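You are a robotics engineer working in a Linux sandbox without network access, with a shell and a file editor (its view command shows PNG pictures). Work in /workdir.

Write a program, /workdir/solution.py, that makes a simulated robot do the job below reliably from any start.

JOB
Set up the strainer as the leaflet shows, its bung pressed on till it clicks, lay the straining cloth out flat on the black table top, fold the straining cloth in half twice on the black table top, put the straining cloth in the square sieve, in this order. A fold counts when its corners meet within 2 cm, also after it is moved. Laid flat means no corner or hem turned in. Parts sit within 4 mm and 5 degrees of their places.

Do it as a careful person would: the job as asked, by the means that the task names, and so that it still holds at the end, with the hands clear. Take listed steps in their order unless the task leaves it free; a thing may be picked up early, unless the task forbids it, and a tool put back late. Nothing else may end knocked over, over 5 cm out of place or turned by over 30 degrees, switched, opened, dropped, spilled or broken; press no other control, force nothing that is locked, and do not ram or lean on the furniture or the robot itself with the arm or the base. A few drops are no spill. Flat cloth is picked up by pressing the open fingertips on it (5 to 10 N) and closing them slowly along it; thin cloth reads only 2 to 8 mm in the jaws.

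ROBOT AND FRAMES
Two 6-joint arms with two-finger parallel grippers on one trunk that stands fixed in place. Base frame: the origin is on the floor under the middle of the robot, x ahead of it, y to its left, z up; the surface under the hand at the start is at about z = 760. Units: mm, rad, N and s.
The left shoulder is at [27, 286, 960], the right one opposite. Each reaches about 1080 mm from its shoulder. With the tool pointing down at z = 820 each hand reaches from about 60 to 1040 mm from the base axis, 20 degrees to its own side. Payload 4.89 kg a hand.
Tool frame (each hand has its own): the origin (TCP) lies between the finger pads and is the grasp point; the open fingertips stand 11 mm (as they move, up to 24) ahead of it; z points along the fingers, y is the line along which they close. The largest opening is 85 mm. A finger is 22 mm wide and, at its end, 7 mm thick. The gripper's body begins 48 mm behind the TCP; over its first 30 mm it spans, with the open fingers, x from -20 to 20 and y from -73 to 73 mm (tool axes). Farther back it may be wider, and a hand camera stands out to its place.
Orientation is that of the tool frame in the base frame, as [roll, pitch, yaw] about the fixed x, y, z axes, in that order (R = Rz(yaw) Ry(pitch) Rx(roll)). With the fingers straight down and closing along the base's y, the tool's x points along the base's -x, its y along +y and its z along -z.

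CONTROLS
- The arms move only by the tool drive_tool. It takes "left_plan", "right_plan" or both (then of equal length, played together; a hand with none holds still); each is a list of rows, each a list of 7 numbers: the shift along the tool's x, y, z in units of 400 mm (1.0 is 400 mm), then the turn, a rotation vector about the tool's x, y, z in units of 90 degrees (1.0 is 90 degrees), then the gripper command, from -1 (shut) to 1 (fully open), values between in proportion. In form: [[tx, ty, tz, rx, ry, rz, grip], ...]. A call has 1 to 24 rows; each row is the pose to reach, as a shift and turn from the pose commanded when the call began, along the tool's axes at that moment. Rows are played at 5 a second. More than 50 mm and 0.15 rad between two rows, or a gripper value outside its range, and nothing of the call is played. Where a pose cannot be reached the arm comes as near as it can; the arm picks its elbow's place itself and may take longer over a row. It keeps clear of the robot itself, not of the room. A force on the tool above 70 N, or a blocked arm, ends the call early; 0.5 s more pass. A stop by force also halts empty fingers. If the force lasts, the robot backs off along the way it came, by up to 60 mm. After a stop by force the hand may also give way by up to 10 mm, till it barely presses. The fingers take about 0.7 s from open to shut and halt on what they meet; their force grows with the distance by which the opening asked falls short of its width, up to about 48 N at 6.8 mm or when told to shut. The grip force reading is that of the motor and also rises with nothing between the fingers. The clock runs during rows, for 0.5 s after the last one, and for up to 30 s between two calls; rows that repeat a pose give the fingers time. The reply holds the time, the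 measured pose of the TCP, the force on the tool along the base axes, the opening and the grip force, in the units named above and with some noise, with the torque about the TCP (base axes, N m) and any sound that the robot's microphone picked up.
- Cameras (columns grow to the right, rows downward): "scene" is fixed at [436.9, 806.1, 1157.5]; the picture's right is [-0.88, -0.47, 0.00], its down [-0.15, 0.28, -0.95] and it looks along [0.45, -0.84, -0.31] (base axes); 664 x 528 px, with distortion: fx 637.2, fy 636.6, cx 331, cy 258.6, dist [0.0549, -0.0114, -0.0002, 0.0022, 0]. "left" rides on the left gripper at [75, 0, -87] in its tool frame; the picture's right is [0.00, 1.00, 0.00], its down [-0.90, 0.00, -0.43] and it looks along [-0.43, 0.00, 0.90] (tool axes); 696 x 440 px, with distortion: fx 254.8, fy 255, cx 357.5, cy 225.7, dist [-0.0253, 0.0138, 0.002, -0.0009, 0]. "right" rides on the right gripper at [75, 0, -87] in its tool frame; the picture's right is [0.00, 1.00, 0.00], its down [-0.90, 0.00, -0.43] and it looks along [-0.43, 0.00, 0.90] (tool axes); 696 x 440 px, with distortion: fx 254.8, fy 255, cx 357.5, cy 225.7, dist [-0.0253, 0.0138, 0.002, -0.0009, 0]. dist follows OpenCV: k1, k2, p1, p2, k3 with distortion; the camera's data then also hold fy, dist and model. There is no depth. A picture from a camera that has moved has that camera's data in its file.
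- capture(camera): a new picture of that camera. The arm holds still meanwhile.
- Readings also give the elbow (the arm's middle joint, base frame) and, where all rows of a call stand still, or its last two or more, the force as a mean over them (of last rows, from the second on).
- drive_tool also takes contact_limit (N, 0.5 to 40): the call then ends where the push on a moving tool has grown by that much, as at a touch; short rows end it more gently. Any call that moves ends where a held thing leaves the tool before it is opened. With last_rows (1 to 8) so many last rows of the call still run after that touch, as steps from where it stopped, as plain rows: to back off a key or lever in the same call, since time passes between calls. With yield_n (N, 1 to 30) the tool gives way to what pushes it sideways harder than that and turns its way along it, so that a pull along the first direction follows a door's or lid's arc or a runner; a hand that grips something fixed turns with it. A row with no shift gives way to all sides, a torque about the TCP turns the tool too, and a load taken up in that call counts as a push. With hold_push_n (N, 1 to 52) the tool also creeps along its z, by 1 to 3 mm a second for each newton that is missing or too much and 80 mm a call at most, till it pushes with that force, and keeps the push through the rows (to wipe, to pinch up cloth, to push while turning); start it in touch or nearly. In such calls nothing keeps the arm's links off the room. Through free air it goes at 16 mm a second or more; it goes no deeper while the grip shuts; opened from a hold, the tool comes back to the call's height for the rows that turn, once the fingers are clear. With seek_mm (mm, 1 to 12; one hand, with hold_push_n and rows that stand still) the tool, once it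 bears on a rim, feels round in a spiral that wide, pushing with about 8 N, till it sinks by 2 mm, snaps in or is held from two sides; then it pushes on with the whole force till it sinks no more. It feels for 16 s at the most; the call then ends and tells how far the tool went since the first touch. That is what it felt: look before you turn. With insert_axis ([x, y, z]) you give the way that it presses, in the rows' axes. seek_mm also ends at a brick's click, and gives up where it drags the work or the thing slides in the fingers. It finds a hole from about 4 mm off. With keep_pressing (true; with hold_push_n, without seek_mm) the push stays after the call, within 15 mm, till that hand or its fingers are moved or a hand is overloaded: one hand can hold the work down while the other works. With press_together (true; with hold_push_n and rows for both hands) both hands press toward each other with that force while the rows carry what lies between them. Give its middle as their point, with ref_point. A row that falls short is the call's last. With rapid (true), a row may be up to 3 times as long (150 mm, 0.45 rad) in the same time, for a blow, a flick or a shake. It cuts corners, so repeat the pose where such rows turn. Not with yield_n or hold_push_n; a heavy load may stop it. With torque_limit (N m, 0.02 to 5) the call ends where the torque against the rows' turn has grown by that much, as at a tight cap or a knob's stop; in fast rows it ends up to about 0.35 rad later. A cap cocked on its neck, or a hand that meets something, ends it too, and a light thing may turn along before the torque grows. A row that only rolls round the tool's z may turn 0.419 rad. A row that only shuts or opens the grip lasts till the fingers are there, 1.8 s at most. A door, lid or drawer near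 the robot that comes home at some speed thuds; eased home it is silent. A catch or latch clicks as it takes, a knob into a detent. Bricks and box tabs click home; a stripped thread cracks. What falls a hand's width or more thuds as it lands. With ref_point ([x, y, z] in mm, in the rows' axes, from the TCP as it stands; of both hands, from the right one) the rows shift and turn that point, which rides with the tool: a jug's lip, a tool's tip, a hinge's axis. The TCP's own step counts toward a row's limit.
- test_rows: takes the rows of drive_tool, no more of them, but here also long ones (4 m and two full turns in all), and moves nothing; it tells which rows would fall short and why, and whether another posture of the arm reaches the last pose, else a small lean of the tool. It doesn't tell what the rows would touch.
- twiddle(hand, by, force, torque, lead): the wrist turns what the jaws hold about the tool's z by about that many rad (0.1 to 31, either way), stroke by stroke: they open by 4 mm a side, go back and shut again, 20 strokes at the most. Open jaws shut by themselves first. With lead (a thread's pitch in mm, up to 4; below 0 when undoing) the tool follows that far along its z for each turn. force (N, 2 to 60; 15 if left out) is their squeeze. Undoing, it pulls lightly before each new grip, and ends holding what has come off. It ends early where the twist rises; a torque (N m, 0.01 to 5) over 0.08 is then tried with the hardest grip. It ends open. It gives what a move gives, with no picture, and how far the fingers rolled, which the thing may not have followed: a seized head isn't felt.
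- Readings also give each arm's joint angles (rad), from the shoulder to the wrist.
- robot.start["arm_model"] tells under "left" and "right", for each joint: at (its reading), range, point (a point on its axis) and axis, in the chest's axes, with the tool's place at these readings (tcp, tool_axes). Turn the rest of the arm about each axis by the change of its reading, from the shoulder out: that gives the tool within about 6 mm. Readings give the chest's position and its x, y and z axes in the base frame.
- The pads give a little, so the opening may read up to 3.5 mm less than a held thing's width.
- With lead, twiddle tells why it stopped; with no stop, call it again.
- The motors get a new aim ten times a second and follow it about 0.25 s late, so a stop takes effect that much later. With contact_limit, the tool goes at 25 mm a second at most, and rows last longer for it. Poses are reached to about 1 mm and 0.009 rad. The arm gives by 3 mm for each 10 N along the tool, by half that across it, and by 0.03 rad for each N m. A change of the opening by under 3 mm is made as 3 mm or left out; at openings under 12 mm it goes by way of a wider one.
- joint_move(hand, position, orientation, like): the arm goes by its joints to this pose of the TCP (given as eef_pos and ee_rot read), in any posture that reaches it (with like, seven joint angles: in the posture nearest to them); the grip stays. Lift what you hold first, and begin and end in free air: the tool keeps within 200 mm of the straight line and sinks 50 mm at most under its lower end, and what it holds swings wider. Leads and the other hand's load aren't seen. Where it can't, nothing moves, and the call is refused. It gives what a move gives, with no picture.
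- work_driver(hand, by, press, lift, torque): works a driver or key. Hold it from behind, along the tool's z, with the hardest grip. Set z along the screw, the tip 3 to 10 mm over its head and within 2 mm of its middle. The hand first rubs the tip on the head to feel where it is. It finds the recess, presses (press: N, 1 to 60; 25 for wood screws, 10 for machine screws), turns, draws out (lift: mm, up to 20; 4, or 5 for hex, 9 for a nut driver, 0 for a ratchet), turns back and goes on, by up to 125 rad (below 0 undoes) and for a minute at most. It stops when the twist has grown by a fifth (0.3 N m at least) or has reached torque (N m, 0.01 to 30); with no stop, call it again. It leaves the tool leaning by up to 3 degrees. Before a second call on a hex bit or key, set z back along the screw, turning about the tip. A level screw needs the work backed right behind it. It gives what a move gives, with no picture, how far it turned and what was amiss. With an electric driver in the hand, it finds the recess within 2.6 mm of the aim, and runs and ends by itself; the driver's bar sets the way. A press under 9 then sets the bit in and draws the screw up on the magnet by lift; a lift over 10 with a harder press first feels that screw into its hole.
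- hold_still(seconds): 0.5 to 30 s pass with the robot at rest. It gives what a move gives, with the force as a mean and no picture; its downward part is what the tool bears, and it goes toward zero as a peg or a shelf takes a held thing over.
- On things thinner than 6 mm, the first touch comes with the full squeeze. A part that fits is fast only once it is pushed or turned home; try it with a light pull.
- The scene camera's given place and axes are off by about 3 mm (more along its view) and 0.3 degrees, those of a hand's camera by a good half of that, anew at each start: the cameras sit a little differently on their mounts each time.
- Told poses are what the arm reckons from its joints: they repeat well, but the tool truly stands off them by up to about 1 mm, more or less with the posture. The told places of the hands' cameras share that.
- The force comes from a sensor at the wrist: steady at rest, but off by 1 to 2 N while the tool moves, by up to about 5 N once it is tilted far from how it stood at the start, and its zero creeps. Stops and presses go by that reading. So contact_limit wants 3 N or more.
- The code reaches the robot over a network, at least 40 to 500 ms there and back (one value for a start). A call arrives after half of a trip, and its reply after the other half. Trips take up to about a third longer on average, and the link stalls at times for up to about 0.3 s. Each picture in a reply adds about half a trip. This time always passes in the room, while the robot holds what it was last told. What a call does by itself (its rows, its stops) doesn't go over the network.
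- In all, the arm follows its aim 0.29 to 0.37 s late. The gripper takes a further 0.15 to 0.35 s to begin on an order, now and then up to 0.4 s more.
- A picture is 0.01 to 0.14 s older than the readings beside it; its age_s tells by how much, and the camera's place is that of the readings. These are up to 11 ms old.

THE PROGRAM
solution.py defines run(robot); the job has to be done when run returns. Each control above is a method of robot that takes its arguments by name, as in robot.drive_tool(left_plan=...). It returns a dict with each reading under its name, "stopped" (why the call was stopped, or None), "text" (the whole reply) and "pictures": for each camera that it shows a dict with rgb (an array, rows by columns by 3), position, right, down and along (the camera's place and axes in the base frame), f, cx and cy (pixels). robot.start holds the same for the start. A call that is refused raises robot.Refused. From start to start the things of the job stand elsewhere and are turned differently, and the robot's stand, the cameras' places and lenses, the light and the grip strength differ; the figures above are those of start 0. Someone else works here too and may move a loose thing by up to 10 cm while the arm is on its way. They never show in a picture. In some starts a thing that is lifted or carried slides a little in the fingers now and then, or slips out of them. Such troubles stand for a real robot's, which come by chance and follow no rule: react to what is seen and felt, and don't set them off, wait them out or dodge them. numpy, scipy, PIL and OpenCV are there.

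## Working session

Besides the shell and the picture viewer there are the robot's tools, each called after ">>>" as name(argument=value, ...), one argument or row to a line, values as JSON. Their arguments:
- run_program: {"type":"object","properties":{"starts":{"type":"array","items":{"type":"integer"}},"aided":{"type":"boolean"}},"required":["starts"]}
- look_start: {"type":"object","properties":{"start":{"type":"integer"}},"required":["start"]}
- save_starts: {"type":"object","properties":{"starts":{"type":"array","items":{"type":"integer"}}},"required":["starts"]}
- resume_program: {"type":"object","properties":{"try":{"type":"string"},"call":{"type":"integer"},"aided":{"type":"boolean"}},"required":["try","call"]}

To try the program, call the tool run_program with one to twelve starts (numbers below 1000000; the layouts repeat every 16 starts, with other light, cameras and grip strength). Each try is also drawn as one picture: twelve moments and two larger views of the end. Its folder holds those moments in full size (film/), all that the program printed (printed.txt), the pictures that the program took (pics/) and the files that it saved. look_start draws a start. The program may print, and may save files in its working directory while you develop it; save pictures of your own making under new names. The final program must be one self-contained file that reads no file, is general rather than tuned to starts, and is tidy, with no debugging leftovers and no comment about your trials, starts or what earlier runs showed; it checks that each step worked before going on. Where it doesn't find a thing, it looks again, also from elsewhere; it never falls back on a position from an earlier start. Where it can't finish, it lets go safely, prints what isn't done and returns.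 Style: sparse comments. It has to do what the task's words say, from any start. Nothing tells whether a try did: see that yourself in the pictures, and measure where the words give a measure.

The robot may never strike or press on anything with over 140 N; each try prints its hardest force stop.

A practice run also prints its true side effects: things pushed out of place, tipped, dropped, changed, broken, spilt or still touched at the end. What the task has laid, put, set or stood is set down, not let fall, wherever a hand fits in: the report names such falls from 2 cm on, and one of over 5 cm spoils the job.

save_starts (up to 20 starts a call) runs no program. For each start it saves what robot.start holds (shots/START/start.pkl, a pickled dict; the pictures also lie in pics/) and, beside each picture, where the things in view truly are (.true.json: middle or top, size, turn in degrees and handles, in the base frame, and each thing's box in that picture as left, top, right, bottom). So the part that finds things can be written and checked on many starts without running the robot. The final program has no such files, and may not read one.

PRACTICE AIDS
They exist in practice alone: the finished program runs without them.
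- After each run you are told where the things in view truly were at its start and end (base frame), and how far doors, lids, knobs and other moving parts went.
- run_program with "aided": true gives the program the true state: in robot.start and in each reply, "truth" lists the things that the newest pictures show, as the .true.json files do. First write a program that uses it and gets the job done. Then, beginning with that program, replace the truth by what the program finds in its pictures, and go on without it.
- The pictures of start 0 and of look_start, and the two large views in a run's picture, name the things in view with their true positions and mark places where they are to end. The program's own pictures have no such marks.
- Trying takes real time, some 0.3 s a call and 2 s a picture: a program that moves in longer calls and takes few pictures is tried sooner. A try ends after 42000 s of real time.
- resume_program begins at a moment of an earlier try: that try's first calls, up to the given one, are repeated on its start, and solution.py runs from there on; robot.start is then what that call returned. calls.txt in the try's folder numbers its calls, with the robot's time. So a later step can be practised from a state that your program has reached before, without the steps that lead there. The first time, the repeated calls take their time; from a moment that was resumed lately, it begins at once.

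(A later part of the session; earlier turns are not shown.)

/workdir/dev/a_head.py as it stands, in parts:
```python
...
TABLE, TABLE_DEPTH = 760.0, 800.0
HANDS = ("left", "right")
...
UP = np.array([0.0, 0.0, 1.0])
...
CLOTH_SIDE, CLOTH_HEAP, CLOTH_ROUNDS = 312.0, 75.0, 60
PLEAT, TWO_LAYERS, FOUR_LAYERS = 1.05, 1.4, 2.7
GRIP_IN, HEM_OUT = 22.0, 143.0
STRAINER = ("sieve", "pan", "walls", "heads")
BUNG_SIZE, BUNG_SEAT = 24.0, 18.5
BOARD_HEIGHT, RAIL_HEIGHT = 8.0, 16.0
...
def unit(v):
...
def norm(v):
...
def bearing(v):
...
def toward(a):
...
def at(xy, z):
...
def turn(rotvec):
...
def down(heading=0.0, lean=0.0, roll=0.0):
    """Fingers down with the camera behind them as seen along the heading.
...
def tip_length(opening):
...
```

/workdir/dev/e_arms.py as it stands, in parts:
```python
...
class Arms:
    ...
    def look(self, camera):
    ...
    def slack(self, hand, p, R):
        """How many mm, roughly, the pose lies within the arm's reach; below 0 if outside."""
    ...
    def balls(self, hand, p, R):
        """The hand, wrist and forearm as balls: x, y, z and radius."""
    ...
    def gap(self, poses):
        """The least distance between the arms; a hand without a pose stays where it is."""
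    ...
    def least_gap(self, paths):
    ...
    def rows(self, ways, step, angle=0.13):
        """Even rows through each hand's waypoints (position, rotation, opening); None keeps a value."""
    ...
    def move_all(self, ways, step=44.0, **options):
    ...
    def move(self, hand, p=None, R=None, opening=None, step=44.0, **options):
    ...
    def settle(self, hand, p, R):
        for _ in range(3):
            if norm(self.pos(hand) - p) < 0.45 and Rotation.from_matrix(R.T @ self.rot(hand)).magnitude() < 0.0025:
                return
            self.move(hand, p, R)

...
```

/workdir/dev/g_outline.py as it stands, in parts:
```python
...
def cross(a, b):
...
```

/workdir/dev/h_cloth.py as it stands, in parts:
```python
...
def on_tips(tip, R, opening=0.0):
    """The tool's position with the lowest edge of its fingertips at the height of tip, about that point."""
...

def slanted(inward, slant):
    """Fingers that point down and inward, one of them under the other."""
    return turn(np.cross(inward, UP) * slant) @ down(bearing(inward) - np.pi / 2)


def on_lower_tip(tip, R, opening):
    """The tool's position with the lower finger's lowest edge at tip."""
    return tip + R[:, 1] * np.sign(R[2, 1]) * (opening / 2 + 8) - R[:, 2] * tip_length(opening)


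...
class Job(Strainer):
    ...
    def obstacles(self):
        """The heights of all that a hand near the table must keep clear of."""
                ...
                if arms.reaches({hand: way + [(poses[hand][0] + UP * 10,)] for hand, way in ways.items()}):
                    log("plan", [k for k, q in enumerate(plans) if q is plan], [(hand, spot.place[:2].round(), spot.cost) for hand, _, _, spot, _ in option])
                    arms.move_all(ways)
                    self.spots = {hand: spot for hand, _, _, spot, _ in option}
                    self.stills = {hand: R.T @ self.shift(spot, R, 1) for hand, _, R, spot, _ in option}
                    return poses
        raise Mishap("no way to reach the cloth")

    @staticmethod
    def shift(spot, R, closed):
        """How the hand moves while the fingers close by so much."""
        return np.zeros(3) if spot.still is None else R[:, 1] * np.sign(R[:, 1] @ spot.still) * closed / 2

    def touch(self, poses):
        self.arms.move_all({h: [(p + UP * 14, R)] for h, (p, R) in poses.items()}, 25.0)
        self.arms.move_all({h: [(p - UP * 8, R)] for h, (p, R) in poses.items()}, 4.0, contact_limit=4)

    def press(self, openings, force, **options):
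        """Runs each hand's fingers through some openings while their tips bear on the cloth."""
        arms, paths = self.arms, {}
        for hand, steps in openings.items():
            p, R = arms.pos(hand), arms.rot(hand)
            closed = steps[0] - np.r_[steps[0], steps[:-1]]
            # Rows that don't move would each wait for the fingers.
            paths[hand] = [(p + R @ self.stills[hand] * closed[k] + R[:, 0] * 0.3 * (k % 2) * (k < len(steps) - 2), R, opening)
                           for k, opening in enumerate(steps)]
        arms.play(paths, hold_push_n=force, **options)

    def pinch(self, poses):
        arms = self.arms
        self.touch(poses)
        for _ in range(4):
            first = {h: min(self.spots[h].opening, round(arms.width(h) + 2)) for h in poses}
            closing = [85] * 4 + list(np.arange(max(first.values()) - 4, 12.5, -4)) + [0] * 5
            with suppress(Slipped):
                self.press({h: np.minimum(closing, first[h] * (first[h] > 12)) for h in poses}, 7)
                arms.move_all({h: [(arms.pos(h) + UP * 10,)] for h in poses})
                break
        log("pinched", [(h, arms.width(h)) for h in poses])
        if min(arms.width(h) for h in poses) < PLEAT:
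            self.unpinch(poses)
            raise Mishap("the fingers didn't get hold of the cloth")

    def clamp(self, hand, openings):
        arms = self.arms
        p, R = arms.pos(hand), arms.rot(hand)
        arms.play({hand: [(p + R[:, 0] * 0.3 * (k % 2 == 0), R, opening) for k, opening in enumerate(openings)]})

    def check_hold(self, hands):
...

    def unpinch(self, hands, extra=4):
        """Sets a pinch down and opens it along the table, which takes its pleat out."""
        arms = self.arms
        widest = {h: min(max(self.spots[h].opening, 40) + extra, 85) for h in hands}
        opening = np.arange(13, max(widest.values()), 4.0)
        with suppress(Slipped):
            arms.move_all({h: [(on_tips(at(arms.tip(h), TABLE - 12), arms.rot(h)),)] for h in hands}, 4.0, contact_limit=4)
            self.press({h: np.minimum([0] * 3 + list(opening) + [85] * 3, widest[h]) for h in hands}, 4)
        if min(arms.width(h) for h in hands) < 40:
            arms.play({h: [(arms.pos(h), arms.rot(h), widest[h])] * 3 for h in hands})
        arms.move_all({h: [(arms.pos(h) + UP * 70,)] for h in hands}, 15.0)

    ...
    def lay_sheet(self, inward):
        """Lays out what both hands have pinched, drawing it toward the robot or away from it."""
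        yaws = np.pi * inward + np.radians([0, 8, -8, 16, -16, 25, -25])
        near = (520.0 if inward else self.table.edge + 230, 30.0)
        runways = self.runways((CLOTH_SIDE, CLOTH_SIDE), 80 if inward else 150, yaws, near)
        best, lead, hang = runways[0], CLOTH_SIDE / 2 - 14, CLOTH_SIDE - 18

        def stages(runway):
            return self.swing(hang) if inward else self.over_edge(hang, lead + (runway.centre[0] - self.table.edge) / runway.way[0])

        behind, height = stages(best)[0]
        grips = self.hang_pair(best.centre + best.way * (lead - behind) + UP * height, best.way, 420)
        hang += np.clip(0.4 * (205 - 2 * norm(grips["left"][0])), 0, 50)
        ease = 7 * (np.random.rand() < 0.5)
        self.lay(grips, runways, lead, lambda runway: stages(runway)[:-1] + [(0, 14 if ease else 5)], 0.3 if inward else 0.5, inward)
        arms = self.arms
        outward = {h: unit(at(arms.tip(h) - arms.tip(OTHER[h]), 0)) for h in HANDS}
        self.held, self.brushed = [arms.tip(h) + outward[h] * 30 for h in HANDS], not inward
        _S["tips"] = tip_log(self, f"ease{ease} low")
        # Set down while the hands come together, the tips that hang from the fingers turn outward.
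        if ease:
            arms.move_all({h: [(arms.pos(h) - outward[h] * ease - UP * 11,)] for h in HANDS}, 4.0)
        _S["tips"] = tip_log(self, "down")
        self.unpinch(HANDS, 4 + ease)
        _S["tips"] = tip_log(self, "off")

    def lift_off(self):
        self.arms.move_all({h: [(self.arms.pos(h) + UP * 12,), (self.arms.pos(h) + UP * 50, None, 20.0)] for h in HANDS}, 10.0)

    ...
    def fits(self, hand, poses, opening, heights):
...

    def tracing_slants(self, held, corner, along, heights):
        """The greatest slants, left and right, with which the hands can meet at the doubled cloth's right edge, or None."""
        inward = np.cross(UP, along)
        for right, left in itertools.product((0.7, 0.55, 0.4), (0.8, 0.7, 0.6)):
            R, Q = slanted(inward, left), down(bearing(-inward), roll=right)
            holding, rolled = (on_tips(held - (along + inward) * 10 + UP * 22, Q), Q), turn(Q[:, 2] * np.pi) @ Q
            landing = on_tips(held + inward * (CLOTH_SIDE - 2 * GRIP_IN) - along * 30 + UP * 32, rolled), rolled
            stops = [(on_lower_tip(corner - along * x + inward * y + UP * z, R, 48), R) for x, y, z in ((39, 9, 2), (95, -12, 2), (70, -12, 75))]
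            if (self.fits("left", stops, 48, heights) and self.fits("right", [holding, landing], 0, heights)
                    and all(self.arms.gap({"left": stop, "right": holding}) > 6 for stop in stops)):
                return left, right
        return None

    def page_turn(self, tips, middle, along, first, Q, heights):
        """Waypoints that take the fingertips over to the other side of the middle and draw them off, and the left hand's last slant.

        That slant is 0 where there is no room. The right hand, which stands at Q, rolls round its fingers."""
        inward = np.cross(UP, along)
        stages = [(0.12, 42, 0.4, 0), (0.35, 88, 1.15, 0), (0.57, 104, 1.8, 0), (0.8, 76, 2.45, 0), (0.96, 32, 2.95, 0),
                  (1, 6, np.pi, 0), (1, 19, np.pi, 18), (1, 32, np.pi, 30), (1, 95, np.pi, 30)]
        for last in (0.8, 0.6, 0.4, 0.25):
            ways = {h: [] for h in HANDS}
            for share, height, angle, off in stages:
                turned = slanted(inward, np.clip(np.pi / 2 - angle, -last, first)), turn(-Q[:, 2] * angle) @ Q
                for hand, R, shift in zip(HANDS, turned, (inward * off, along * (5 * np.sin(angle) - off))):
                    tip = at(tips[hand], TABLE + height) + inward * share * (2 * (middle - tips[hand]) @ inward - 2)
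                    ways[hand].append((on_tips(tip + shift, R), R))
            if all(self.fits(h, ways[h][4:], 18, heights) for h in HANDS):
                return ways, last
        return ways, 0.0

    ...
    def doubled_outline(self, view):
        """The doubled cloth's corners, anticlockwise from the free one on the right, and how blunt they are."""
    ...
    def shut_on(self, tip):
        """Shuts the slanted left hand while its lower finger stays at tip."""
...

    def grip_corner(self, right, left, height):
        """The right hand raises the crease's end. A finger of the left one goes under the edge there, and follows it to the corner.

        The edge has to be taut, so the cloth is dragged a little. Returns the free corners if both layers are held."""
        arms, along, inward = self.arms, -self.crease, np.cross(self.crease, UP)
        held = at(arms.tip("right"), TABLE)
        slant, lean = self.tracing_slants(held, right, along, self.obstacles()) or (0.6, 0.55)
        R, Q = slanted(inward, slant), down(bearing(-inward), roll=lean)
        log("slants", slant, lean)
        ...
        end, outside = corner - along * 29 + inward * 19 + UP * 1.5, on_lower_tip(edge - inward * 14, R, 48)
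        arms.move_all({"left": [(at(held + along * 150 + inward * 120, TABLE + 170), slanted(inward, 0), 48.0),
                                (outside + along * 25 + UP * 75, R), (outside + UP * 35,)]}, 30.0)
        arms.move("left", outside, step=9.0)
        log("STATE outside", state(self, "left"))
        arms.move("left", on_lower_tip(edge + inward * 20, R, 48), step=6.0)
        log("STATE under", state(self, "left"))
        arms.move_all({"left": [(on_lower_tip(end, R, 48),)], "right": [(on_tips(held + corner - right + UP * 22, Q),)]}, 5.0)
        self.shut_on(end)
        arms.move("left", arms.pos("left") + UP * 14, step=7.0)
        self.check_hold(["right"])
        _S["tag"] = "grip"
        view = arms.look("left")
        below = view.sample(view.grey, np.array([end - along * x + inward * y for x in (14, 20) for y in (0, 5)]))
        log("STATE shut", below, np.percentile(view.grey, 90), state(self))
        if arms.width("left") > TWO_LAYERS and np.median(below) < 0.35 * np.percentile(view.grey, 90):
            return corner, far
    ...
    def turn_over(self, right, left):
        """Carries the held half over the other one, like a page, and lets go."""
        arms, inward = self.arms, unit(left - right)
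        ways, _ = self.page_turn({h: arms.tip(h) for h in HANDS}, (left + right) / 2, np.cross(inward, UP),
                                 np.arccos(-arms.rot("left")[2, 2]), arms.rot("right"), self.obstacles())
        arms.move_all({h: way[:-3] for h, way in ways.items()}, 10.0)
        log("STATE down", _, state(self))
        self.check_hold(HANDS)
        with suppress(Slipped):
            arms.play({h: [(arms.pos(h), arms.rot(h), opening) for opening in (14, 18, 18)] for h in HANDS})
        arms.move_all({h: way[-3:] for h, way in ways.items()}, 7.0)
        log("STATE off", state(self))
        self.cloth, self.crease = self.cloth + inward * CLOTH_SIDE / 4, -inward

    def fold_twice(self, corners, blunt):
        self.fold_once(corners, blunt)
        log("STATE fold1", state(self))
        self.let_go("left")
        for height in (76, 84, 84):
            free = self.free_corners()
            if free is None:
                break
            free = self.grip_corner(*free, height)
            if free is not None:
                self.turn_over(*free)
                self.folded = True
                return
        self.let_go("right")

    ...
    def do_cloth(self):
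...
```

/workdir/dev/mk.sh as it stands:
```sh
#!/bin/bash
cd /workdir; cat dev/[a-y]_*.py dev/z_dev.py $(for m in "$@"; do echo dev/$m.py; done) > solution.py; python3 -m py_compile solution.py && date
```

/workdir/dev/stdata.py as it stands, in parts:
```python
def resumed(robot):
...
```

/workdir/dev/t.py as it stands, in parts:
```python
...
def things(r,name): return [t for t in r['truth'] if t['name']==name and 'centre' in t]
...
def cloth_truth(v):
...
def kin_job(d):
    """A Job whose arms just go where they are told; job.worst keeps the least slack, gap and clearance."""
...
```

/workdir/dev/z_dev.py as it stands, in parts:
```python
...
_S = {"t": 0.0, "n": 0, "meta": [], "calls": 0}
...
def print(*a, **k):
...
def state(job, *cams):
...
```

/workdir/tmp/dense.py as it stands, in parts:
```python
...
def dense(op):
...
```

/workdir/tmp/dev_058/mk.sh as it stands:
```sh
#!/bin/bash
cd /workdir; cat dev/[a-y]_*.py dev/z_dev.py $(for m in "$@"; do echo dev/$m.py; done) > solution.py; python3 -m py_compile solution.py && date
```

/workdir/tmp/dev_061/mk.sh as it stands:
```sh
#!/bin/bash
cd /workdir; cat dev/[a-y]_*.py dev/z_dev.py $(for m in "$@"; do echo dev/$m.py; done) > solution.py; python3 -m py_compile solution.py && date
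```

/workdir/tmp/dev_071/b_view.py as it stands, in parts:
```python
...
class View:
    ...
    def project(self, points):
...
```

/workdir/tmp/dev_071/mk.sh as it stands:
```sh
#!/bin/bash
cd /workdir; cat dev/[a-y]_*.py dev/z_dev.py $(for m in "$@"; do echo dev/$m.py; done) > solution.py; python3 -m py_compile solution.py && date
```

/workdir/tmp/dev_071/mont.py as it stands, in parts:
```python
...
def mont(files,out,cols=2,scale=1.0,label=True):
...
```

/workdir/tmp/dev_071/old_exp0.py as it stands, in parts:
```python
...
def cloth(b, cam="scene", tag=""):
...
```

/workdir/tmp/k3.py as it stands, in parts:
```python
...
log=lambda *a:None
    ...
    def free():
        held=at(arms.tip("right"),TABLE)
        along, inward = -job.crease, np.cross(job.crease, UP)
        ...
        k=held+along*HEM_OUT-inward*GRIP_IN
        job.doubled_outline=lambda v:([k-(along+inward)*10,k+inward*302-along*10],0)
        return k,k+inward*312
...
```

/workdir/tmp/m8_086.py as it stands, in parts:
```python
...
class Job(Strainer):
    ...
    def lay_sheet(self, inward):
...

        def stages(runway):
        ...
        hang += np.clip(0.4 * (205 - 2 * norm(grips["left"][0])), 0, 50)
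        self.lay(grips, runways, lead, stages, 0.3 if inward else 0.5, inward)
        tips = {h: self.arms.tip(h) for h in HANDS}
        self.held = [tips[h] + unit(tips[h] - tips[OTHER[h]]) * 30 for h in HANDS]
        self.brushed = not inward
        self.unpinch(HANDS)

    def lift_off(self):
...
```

```bash
cd /workdir && (cat tmp/dense.py; cat <<'E'
job=kin_job(LAYOUTS[13]);arms=job.arms
def low(tip,R,op): return on_lower_tip(tip,R,op)+UP*11*abs(R[2,0])
for held,yaw in ((np.array([433.,-88,760]),0),(np.array([440.,-100,760]),0.35),(np.array([520.,-30,760]),0.17),(np.array([376.,-130,760]),-0.17)):
 along=toward(yaw);inward=np.cross(UP,along);H=52;print(held,yaw)
 for d,op,sl,rho in ((10,44,0.8,0.7),(14,44,0.8,0.5)):
  for lean in (0.4,0.7,0.9):
   out=[]
   for tilt in (0,0.2,0.4,0.6):
    R,Q=slanted(inward,sl),turn(-along*tilt)@down(bearing(-inward),roll=lean);R=turn(R[:,2]*rho)@R
    if (R[:,1]*np.sign(R[2,1]))@along<0: R=turn(R[:,2]*-2*rho)@R;sg=-1
    else: sg=1
    pl=low(held+along*d+inward*-4+UP*1.5,R,op);pr=on_tips(held+UP*H,Q)
    A=pl+dense(op)@R.T;B=pr+dense(0)@Q.T;D=cdist(A,B);i,j=np.unravel_index(D.argmin(),D.shape)
    a,b=arms.balls('left',pl,R),arms.balls('right',pr,Q)
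    far=(cdist(a[22:,:3],b[:,:3])-a[22:,None,3]-b[:,3]).min()
    out.append((round(D.min()),round(dense(op)[i][2]),round(arms.gap({'left':(pl,R),'right':(pr,Q)})),round(far)))
   print(d,rho*sg,lean,out,round(A[:,2].min()-760,1),round(arms.slack('left',pl,R)),round(arms.slack('right',pr,Q)))
E
) | dev/py
```

```text
[433. -88. 760.] 0
10 0.7 0.4 [(2, -72, -18, 13), (2, -104, -14, -14), (11, -83, -13, -13), (17, -36, 10, 10)] 2.0 95 182
10 0.7 0.7 [(1, -94, -17, 60), (4, -72, -2, 44), (14, -72, 12, 38), (17, -36, 24, 43)] 2.0 95 152
10 0.7 0.9 [(1, -94, -15, 69), (4, -72, 0, 65), (14, -72, 13, 64), (18, -31, 25, 66)] 2.0 95 115
14 0.5 0.4 [(3, -72, -11, 13), (6, -72, -15, -15), (13, -83, -15, -15), (13, -31, 8, 8)] 2.1 97 182
14 0.5 0.7 [(3, -72, -10, 60), (2, -94, 3, 43), (13, -36, 14, 37), (13, -31, 19, 41)] 2.1 97 152
14 0.5 0.9 [(4, -72, -10, 69), (5, -72, 3, 64), (14, -36, 16, 63), (14, -31, 23, 64)] 2.1 97 115
[ 440. -100.  760.] 0.35
10 0.7 0.4 [(2, -72, -18, 50), (2, -104, -3, 77), (11, -83, 11, 69), (17, -36, 19, 72)] 2.0 60 162
10 0.7 0.7 [(1, -94, -17, 90), (4, -72, -2, 106), (14, -72, 12, 120), (17, -36, 24, 124)] 2.0 60 105
10 0.7 0.9 [(1, -94, -15, 103), (4, -72, 0, 113), (14, -72, 13, 126), (18, -31, 25, 127)] 2.0 60 87
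14 0.5 0.4 [(3, -72, -11, 48), (6, -72, 4, 76), (13, -83, 8, 68), (13, -31, 13, 73)] 2.1 62 162
14 0.5 0.7 [(3, -72, -10, 89), (2, -94, 3, 105), (13, -36, 14, 119), (13, -31, 19, 123)] 2.1 62 105
14 0.5 0.9 [(4, -72, -10, 102), (5, -72, 3, 112), (14, -36, 16, 125), (14, -31, 23, 125)] 2.1 62 87
[520. -30. 760.] 0.17
10 0.7 0.4 [(2, -72, -18, 36), (2, -104, -3, 13), (11, -83, 0, 0), (17, -36, 15, 15)] 2.0 81 207
10 0.7 0.7 [(1, -94, -17, 78), (4, -72, -2, 83), (14, -72, 12, 79), (17, -36, 24, 85)] 2.0 81 180
10 0.7 0.9 [(1, -94, -15, 87), (4, -72, 0, 95), (14, -72, 13, 102), (18, -31, 25, 110)] 2.0 81 179
14 0.5 0.4 [(3, -72, -11, 37), (6, -72, 4, 14), (13, -83, 1, 1), (13, -31, 13, 17)] 2.1 83 207
14 0.5 0.7 [(3, -72, -10, 77), (2, -94, 3, 82), (13, -36, 14, 78), (13, -31, 19, 83)] 2.1 83 180
14 0.5 0.9 [(4, -72, -10, 86), (5, -72, 3, 94), (14, -36, 16, 102), (14, -31, 23, 109)] 2.1 83 179
[ 376. -130.  760.] -0.17
10 0.7 0.4 [(2, -72, -18, -17), (2, -104, -47, -47), (11, -83, -30, -30), (17, -36, -6, -6)] 2.0 96 181
10 0.7 0.7 [(1, -94, -17, 19), (4, -72, -2, 2), (14, -72, 0, 0), (17, -36, 13, 13)] 2.0 96 117
10 0.7 0.9 [(1, -94, -15, 26), (4, -72, 0, 24), (14, -72, 13, 24), (18, -31, 25, 28)] 2.0 96 76
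14 0.5 0.4 [(3, -72, -17, -17), (6, -72, -48, -48), (13, -83, -33, -33), (13, -31, -6, -6)] 2.1 98 181
14 0.5 0.7 [(3, -72, -10, 19), (2, -94, 1, 1), (13, -36, -2, -2), (13, -31, 10, 10)] 2.1 98 117
14 0.5 0.9 [(4, -72, -10, 25), (5, -72, 3, 24), (14, -36, 16, 23), (14, -31, 23, 26)] 2.1 98 76
```

```bash
cd /workdir && python3 - <<'E'
p='dev/h_cloth.py';s=open(p).read()
s=s.replace('''def slanted(inward, slant):
    """Fingers that point down and inward, one of them under the other."""
    return turn(np.cross(inward, UP) * slant) @ down(bearing(inward) - np.pi / 2)
''','''def slanted(inward, slant, roll=0.0):
    """Fingers that point down and inward, one of them under the other."""
    return turn(np.cross(inward, UP) * slant) @ down(bearing(inward) - np.pi / 2) @ turn(UP * roll)
''')
s=s.replace("""    return tip + R[:, 1] * np.sign(R[2, 1]) * (opening / 2 + 8) - R[:, 2] * tip_length(opening)""","""    return tip + R[:, 1] * np.sign(R[2, 1]) * (opening / 2 + 8) - R[:, 2] * tip_length(opening) + UP * 11 * abs(R[2, 0])""")
a=s.index("    def tracing_slants(self");b=s.index("    def page_turn(self")
s=s[:a]+'''    @staticmethod
    def tracing(held, corner, along, slant, lean):
        """Both hands' waypoints for getting the left one's lower finger under the raised edge, and along it to the corner.

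        The right hand leans aside, and the left one enters with its pads parallel to the sloping cloth."""
        inward, raised = np.cross(UP, along), held + turn(UP * bearing(along)) @ RAISED
        edge = at(raised - inward * GRIP_IN, TABLE + 1.5)
        end = corner - along * 29 + inward * 19 + UP * 1.5
        ways = {h: [] for h in HANDS}
        for tip, roll, top, tilt in ((edge + along * 45 - inward * 30 + UP * 80, 0.4, raised, 0.6),
                                     (edge + along * 8 - inward * 18 + UP * 25, 0.7, raised, 0.6),
                                     (edge + along * 8 - inward * 18, 0.7, raised, 0.6),
                                     (edge + along * 8 + inward * 16, 0.7, raised, 0.6),
                                     ((edge + inward * 16 + end) / 2, 0.2, raised, 0.5),
                                     (end, 0.0, held + along * 4 + inward * 3 + UP * 27, 0.0)):
            R, Q = slanted(inward, slant, roll), turn(-along * tilt) @ down(bearing(-inward), roll=lean + tilt / 6)
            ways["left"].append((on_lower_tip(tip, R, 44), R))
            ways["right"].append((top - Q[:, 2] * tip_length(0), Q))
        return ways

    def tracing_slants(self, held, corner, along, heights):
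        """The greatest slants, left and right, with which the hands can meet at the doubled cloth's right edge, or None."""
        for lean, slant in itertools.product((0.7, 0.55), (0.8, 0.7, 0.6)):
            ways = self.tracing(held, corner, along, slant, lean)
            rolled = ways["right"][-1][1] @ turn(UP * np.pi)
            landing = on_tips(held + np.cross(UP, along) * (CLOTH_SIDE - 2 * GRIP_IN) - along * 30 + UP * 32, rolled), rolled
            if (self.fits("left", ways["left"][2:], 44, heights) and self.fits("right", ways["right"][-3:] + [landing], 0, heights)
                    and self.arms.least_gap({h: way[2:] for h, way in ways.items()}) > 10):
                return slant, lean
        return None

'''+s[b:]
a=s.index("    def grip_corner(self");b=s.index("        self.shut_on(end)")
s=s[:a]+'''    def grip_corner(self, right, left):
        """The right hand raises the crease's end, and the left one takes the corner. Returns the free corners if it holds both layers."""
        arms, along, inward = self.arms, -self.crease, np.cross(self.crease, UP)
        held = at(arms.tip("right"), TABLE)
        slant, lean = self.tracing_slants(held, right, along, self.obstacles()) or (0.6, 0.55)
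        log("slants", slant, lean)
        Q = down(bearing(-inward), roll=lean)
        raised = held + turn(UP * bearing(along)) @ RAISED
        arms.move_all({"right": [(on_tips(held + along * 2 + UP * 12, Q), Q), (raised - Q[:, 2] * tip_length(0),)]}, 8.0)
        self.check_hold(["right"])
        (near, far, *_), _ = self.doubled_outline(arms.look("left"))
        corner = far + unit(near - far) * norm(left - right)
        log("STATE raised", (corner - right).round(), (far - left).round(), state(self))
        ways = self.tracing(held, corner, along, slant, lean)
        arms.move("left", at(held + along * 170 + inward * 60, TABLE + 190), slanted(inward, 0), 44.0, step=30.0)
        arms.move_all({"left": ways["left"][:1]}, 30.0)
        arms.move_all({h: way[:3] for h, way in ways.items()}, 12.0)
        log("STATE outside", state(self, "left"))
        arms.move_all({h: way[3:4] for h, way in ways.items()}, 6.0)
        log("STATE under", state(self, "left"))
        arms.move_all({h: way[4:] for h, way in ways.items()}, 6.0)
        end = corner - along * 29 + inward * 19 + UP * 1.5
'''+s[b:]
s=s.replace("""        for height in (76, 84, 84):""","""        for _ in range(3):""").replace("self.grip_corner(*free, height)","self.grip_corner(*free)")
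open(p,'w').write(s)
p='dev/a_head.py';s=open(p).read()
s=s.replace("GRIP_IN, HEM_OUT = 22.0, 143.0\n","GRIP_IN, HEM_OUT = 22.0, 143.0\nRAISED = np.array([20.0, 8.0, 57.0])\n")
open(p,'w').write(s)
E
sed -i 's/job.doubled_outline=lambda v:(\[k-(along+inward)\*10,k+inward\*302-along\*10\],0)/job.doubled_outline=lambda v:([k,k+inward*312],0)/' tmp/k3.py
dev/mk.sh m8; (cat tmp/dense.py; cat <<'E'
job=kin_job(LAYOUTS[13]);arms=job.arms
along,inward=np.array([1.,0,0]),np.array([0,1.,0]);held=np.array([414.,-95,760])
for sl,le in ((0.8,0.7),(0.6,0.55)):
  ways=job.tracing(held,held+along*143-inward*22,along,sl,le)
  Q=down(bearing(-inward),roll=le)
  arms.move("right",held+RAISED-Q[:,2]*24.2,Q,0.0);arms.move("left", at(held + along * 170 + inward * 60, TABLE + 190), slanted(inward, 0), 44.0)
  for w in ({'left':ways['left'][:1],'right':[(None,)]},ways):
    P=arms.rows(w,12.0);out=[]
    for (pl,R,_),(pr,Q,_) in zip(P['left'],P['right']):
        out.append((round(cdist(pl+dense(44)@R.T,pr+dense(0)@Q.T).min()),round(arms.gap({'left':(pl,R),'right':(pr,Q)}))))
    print(out);arms.move_all(w)
  print(ways['left'][3][1][:,1])
E
) | dev/py; time dev/py < tmp/k3.py 2>&1| grep -E "^[0-9]|^lay|down|slants|Error" | paste - - - - | sed 's/STATE down//; s/None//; s/(.carry_in., {.clear.: -28})//' | cut -c1-220
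```

```text
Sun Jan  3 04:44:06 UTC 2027
[(115, 107), (108, 98), (100, 90), (92, 82), (84, 74), (76, 67), (68, 60), (62, 55), (59, 51), (57, 49), (56, 49), (54, 51), (53, 48)]
[(54, 50), (54, 54), (55, 57), (55, 59), (55, 61), (56, 64), (56, 66), (56, 68), (48, 61), (41, 54), (35, 49), (31, 44), (28, 39), (28, 36), (29, 38), (31, 40), (34, 44), (29, 37), (25, 32), (17, 27), (20, 27), (23, 28), (25, 29), (28, 30), (31, 32), (33, 33), (33, 38), (30, 37), (29, 37), (26, 37), (24, 34), (21, 33), (20, 33)]
[0.64 0.53 0.55]
[(100, 98), (91, 89), (82, 81), (73, 72), (65, 64), (57, 57), (49, 50), (43, 44), (37, 39), (32, 36), (28, 33), (25, 30), (23, 28)]
[(29, 35), (36, 40), (45, 45), (53, 50), (54, 46), (54, 45), (54, 47), (46, 44), (38, 42), (33, 39), (30, 34), (29, 30), (27, 28), (27, 28), (27, 26), (28, 24), (23, 21), (15, 14), (8, 5), (7, 5), (6, 7), (8, 9), (11, 14), (13, 19), (12, 18), (10, 16), (7, 14), (5, 10), (2, 7), (5, 7)]
[0.64 0.63 0.43]
lay [438.  61.] [-1.  0.] 1 0 0.7	slants 0.8 0.7	 0.8 	0 0 [501. 139.] [('let_go', {'slack': -20}), ]
lay [486. 107.] [-0.98 -0.17] 1 3 0.7	slants 0.8 0.7	 0.8 	1 0 [535. 195.] [('let_go', {'slack': -9}), ]
lay [348.  -1.] [-0.98 -0.17] 1 12 0.55	slants 0.8 0.55	 0.8 	2 0 [397.  87.] []
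lay [438.  61.] [-1.  0.] 1 0 0.7	slants 0.8 0.7	 0.8 	3 0 [501. 139.] [('let_go', {'slack': -20}), ]
lay [438.  62.] [-0.98 -0.17] 1 1 0.7	slants 0.8 0.7	 0.8 	4 0 [487. 150.] [('let_go', {'slack': -7}), ]
lay [438.  61.] [-1.  0.] 1 0 0.7	slants 0.8 0.7	 0.8 	5 0 [501. 139.] [('let_go', {'slack': -20}), ]
lay [462. 114.] [-0.94 -0.34] 1 4 0.7	slants 0.8 0.7	 0.8 	6 0 [495. 209.] [('fold_once', {'slack': -3}), ('let_go', {'slack': -16}), ]
lay [342.  20.] [-0.98 -0.17] 1 0 0.7	slants 0.8 0.7	 0.8 	7 0 [391. 108.] [('fold_once', {'slack': -6}), ('let_go', {'slack': -12}), ]
lay [369.  54.] [-0.94 -0.34] 1 0 0.7	slants 0.8 0.7	 0.4 	8 0 [402. 149.] [('fold_once', {'slack': -6}), ('let_go', {'slack': -7}), ('turn_over', {'gap': 16}), ]
lay [414.  43.] [-1.  0.] 1 0 0.7	slants 0.8 0.7	 0.8 	9 0 [477. 121.] [('fold_once', {'slack': 0}), ('let_go', {'slack': -21}), ]
lay [381.  -3.] [-0.98  0.17] 1 0 0.7	slants 0.8 0.7	 0.6 	10 0 [458.  63.] [('let_go', {'slack': -9}), ('grip_corner', {'gap': 19}), ]
lay [414.  32.] [-0.98 -0.17] 1 0 0.7	slants 0.8 0.7	 0.8 	11 0 [463. 120.] []
lay [468.  92.] [-0.98 -0.17] 1 2 0.7	slants 0.8 0.7	 0.8 	12 0 [517. 180.] [('let_go', {'slack': -11}), ]
lay [414.  43.] [-1.  0.] 1 0 0.7	slants 0.8 0.7	 0.8 	13 0 [477. 121.] [('fold_once', {'slack': 0}), ('let_go', {'slack': -21}), ]
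lay [432.  28.] [-1.  0.] 1 0 0.7	slants 0.8 0.7	 0.8 	14 0 [495. 106.] []
lay [422. 128.] [-0.87 -0.5 ] 1 25 0.25	slants 0.8 0.7	 0.4 	15 0 [438. 228.] [('fold_once', {'slack': -4}), ('let_go', {'slack': -8}), ('turn_over', {'gap': 16}), ]
real	1m38.639s
user	1m37.471s
sys	0m1.237s
```

```bash
cd /workdir && cat > dev/m9.py <<'E'

CLOTH_ROUNDS = 3
def main(robot):
    job = resumed(robot)
    job.table.things.pop("cloth", None); job.cloth = np.array([520.0, 60.0, TABLE]); _S["cap"] = 1
    def stop(outline): raise RuntimeError("would spread")
    job.spread = stop
    job.do_cloth(); print("DONE")
E
dev/mk.sh stdata m9
```

```text
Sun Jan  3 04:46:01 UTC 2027
```

>>> resume_program(
  try="096_start109",
  call=286,
  aided=true,
)

```text
start 109: the program ran to its end; ended at 685 s after 81 calls; force stops 0; side effects: none; picture: runs/113_start109/film.png
truly, at the start (base frame, mm): straining pan middle [719.0, 371.0, 790.0], turned -17.0 degrees; support bar middle [494.0, -309.0, 781.0], turned -85.0 degrees; support bar middle [540.0, -305.0, 781.0], turned -85.0 degrees; support bar middle [585.0, -301.0, 781.0], turned -85.0 degrees; square sieve middle [774.0, -347.0, 786.0], turned -131.0 degrees; drain bung middle [423.0, 261.0, 772.0], turned -119.0 degrees; straining cloth middle [659.0, 8.0, 782.0], its own corners [[626.0, -18.0, 761.0], [708.0, -55.0, 761.0], [724.0, 2.0, 818.0], [543.0, 118.0, 761.0]], 26% lying open; black table top top [675.0, 100.0, 760.0], turned 0.0 degrees; square sieve top [774.0, -347.0, 772.0], turned -131.0 degrees; sieve board middle [661.0, -294.0, 768.0], turned -85.0 degrees; aluminium guide bar middle [700.0, 630.0, 769.0], turned -2.0 degrees
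truly, at the end (base frame, mm): straining pan middle [719.0, 371.0, 790.0], turned -17.0 degrees; support bar middle [698.0, 305.0, 803.0], turned 163.0 degrees; support bar middle [720.0, 371.0, 803.0], turned -17.0 degrees; support bar middle [739.0, 438.0, 803.0], turned -17.0 degrees; square sieve middle [718.0, 371.0, 827.0], turned 163.0 degrees; straining cloth middle [720.0, 382.0, 816.0], its own corners [[814.0, 427.0, 814.0], [811.0, 430.0, 825.0], [812.0, 435.0, 815.0], [811.0, 436.0, 814.0]], 26% lying open; black table top top [675.0, 100.0, 760.0], turned 0.0 degrees; square sieve top [718.0, 371.0, 813.0], turned -17.0 degrees; aluminium guide bar middle [700.0, 630.0, 769.0], turned -2.0 degrees; sieve board middle [661.0, -294.0, 768.0], turned -85.0 degrees; strainer leaflet middle [979.0, 80.0, 893.0], turned -90.0 degrees
```

```bash
cd /workdir && cut -c1-300 runs/113_start109/log.txt | grep -v "truth" | tail -n +5; cat > dev/fp <<'E'
#!/bin/bash
# fp RUN pics... : crops of the fold-2 pictures
d=$1; shift
/workdir/dev/py <<EOF
ims=[];r=Run('$d')
for n in map(int,'$*'.split()):
    v=r[n];t=cloth_truth(v);tag=v.meta.get('tag')
    if v.meta['cam']=='scene': c=v.project(np.array(t['centre'])+[0,-30,10]) if t else (330,300);size=260
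    elif tag=='grip' or not t: c=(357,280);size=300
    else: c=v.project(np.array(t['centre']));size=290 if tag in ('half','sieve') or t['lies_open']>.35 else 180
    im=cv2.resize(cv2.getRectSubPix(bgr(v),(size,size),(float(c[0]),float(c[1]))),(350,350),interpolation=cv2.INTER_CUBIC);cv2.putText(im,f"p{n} {tag} {v.meta['cam']}",(3,14),0,.5,(0,255,255),1);ims.append(im)
mont(ims,'/workdir/tmp/a.png',4,1)
EOF
E
chmod +x dev/fp; dev/fp 113_start109 8 9 10 11 12 13 14 15 18 20 22 27
```

```text
[9 545s p2] pinched [('left', 2.1), ('right', 2.1)]
[11 554s p2] span 275.10349068127204
[12 554s p3] lay [414.  43.] [-1.  0.] 1 0 0.7
[17 560s p4] STATE fold1 ([(2.1, [414, 181, 10]), (2.1, [413, -95, 10])], [[555, 201, 4], [555, -115, 1], [555, -115, 9], [556, 198, 8]], 'gap', 316)
[21 568s p5] half [ 558. -118.  760.] [561. 205. 760.] [397. 202. 760.] [3. 4. 3. 1.] [ 1. -1.  0.] 322.92050816986466 163.88288596329483
[21 568s p5] slants 0.8 0.7
[24 571s p7] STATE raised [ 0. -0.  0.] [-1. -0.  0.] ([(85.0, [477, 43, 321]), (2.1, [433, -87, 58])], [[555, 201, 4], [555, -116, 1], [555, -115, 8], [556, 197, 8]], 'gap', 317)
[29 580s p9] STATE outside ([(44.1, [461, -111, 23]), (2.1, [434, -86, 57])], [[553, 197, 4], [557, -120, 1], [558, -120, 7], [554, 193, 8]], 'gap', 317)
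[32 582s p11] STATE under ([(44.1, [461, -77, 23]), (2.1, [434, -86, 57])], [[553, 197, 4], [557, -120, 1], [558, -120, 7], [554, 193, 8]], 'gap', 317)
[37 589s p13] STATE shut [10.08  6.22  9.5  11.36] 174.14595 ([(2.1, [530, -93, 23]), (2.1, [418, -92, 27])], [[553, 196, 4], [553, -114, 27], [553, -103, 49], [554, 192, 9]], 'gap', 310)
[40 599s p14] STATE down 0.8 ([(2.1, [531, 178, 11]), (2.1, [420, 178, 12])], [[554, 199, 3], [558, 187, 31], [557, 198, 28], [554, 195, 11]], 'gap', 30)
[43 605s p15] STATE off ([(17.8, [531, 208, 100]), (17.8, [389, 178, 101])], [[554, 202, 1], [558, 203, 12], [556, 210, 1], [555, 201, 1]], 'gap', 13)
[48 614s p17] sieve [716.99 371.03 843.06  -0.3   -0.     0.  ] 1.0
[51 618s p19] quad [[399.0, 55.0], [565.0, 52.0], [563.0, 214.0], [394.0, 204.0]] [166. 162. 169. 149.] [2. 6. 8. 5.] 8.3 0.261 0.0
[51 618s p19] box [11.5  4. ] [10.1  5.9 13.1 -6.7] [1.8 6.  8.1 4.9] 8.3 0.0
[51 618s p19] ACT transfer
[53 622s p19] plan [0] [('left', array([482.,  55.]), 0.0)]
[59 633s p20] STATE scooped ([(2.4, [483, 75, 7]), (85.0, [440, -460, 260])], [[556, 215, 1], [560, 214, 13], [558, 222, 1], [557, 213, 2]], 'gap', 14)
[65 654s p22] STATE deeper ([(2.8, [482, 100, 7]), (85.0, [440, -460, 260])], [[557, 237, 1], [561, 237, 12], [559, 244, 1], [558, 236, 1]], 'gap', 13)
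[80 684s p27] in sieve [158. 162. 158. 160.] 1.0290663129635533 0.0 (array([2.9 , 2.79, 3.61, 3.36]), 3.7873118564357884)
[80 684s p27] box [6.8 2.9] [2.1 5.6 2.1 4. ] [2.9 2.8 3.6 3.4] 3.8 0.0
[81 684s p28] FINISHED [[814. 427. 814.]
 [811. 430. 825.]
 [812. 435. 815.]
 [811. 436. 814.]]
[81 684s p28] DONE
```

View /workdir/tmp/a.png

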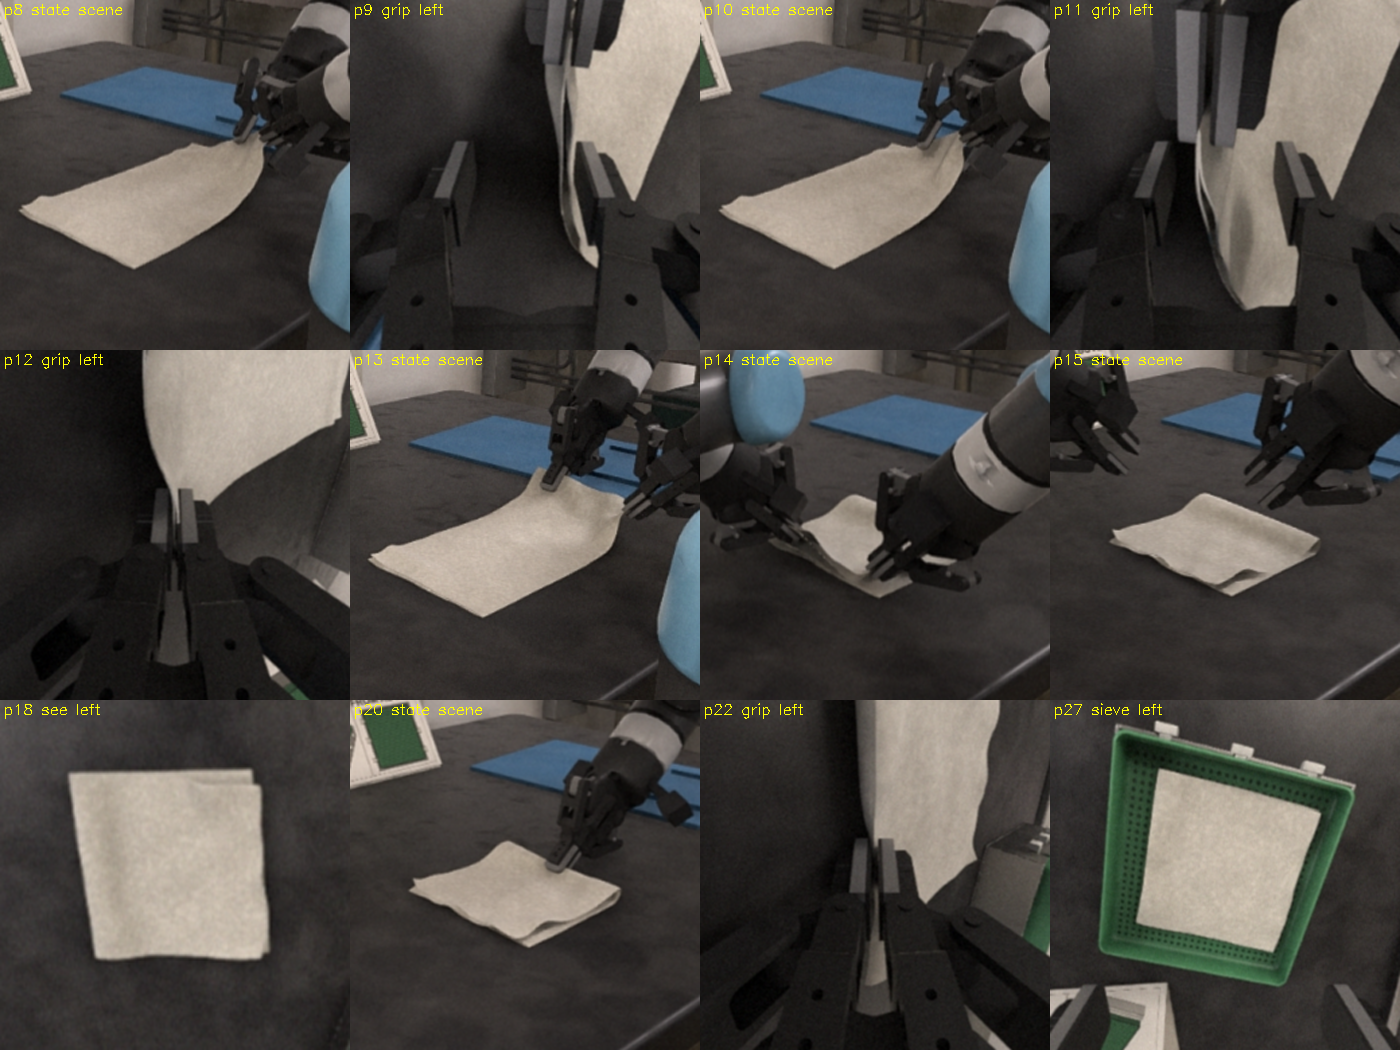

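```bash
cd /workdir; python3 - <<'E'
p='dev/h_cloth.py';s=open(p).read()
s=s.replace("""            ways["right"].append((top - Q[:, 2] * tip_length(0), Q))""","""            ways["right"].append((top + inward * 7 * tilt - Q[:, 2] * tip_length(0), Q))""")
s=s.replace("""along * (5 * np.sin(angle) - off))):""","""along * (5 * np.sin(angle) - 6 * share - off))):""")
open(p,'w').write(s)
import glob,re,ast
import numpy as np
rows=[]
for f in sorted(glob.glob('runs/096_*/log.txt')):
    L=open(f).read().splitlines();cur=None
    for i,l in enumerate(L):
        if 'TIPS ease' in l: cur=[l.split()[4],ast.literal_eval(l[l.index('[(',10):])]
        elif 'TIPS off' in l and cur:
            off=ast.literal_eval(l[l.index('[(',10):])
            lay=[x for x in L[:i] if '] lay ' in x][-1];inward='[-' in lay.split('] [')[-1][:3] or lay.split('] [')[-1].strip().startswith('-')
            for a,b in zip(cur[1],off):
                if np.hypot(*a[1][:2])<35: rows.append((cur[0],inward,a[1],b[1]))
            cur=None
for e in ('ease0','ease7'):
  for inw in (True,False):
    r=[x for x in rows if x[0]==e and x[1]==inw]
    print(e,inw,len(r),[(x[3][0],x[3][1],x[3][2]) for x in r])
E
```

```text
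ease0 True 19 [(23, 12, 1), (22, -31, 15), (27, 15, 4), (19, -2, 1), (22, 2, 6), (48, 7, 4), (45, 6, 1), (35, 22, 1), (7, 1, 1), (13, 13, 1), (45, 20, 1), (-29, 8, 1), (17, -38, 3), (36, -17, 6), (42, 27, 1), (48, 19, 1), (-3, 9, 1), (16, -10, 1), (33, -3, 9)]
ease0 False 29 [(47, 23, 1), (35, 8, 6), (19, 4, 1), (31, 6, 1), (31, 15, 1), (43, 18, 5), (46, 17, 3), (24, 22, 3), (46, 19, 6), (36, 29, 1), (44, 0, 8), (40, -17, 1), (54, 18, 9), (46, 13, 1), (46, -10, 1), (-34, -29, 2), (19, -10, 7), (37, 22, 7), (44, 15, 1), (38, 7, 1), (10, 3, 1), (40, 20, 1), (51, 17, 7), (-8, -15, 1), (58, -1, 4), (32, 14, 2), (25, 20, 1), (27, 19, 1), (41, 18, 1)]
ease7 True 12 [(7, 29, 16), (48, 22, 7), (33, 34, 1), (23, -9, 1), (30, 28, 1), (77, 5, 1), (43, 26, 5), (-23, 2, 1), (17, -3, 10), (12, -7, 1), (24, 9, 1), (14, 14, 9)]
ease7 False 20 [(-9, -1, 1), (28, 15, 5), (-3, 19, 17), (46, 10, 1), (16, 12, 1), (19, 16, 1), (11, 19, 1), (48, -11, 1), (23, 19, 1), (49, 35, 1), (12, 17, 1), (45, 11, 1), (14, 21, 1), (18, 23, 8), (31, -5, 4), (11, -29, 1), (16, 17, 8), (-27, 46, 8), (43, -5, 1), (-11, 4, 4)]
```

```bash
cd /workdir && python3 - <<'E'
p='dev/h_cloth.py';s=open(p).read()
a=s.index("        ease = 7 * (np.random.rand()");b=s.index("    def lift_off(self):")
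s=s[:a]+'''        self.lay(grips, runways, lead, stages, 0.3 if inward else 0.5, inward)
        tips = [self.arms.tip(h) for h in HANDS]
        self.held, self.brushed = [tip + unit(tip - other) * 30 for tip, other in (tips, tips[::-1])], not inward
        self.unpinch(HANDS)

'''+s[b:]
s=s.replace("""    def unpinch(self, hands, extra=4):""","""    def unpinch(self, hands):""").replace("min(max(self.spots[h].opening, 40) + extra, 85)","min(max(self.spots[h].opening, 40) + 4, 85)")
s=s.replace("""        log("STATE outside", state(self, "left"))
        arms.move_all({h: way[3:4] for h, way in ways.items()}, 6.0)
        log("STATE under", state(self, "left"))
        arms.move_all({h: way[4:] for h, way in ways.items()}, 6.0)
""","""        arms.move_all({h: way[3:] for h, way in ways.items()}, 6.0)
""")
open(p,'w').write(s)
E
cat dev/m8.py; dev/mk.sh m8; cp solution.py tmp/sol_114.py
```

```text
CLOTH_ROUNDS = 22
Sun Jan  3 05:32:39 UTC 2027
```

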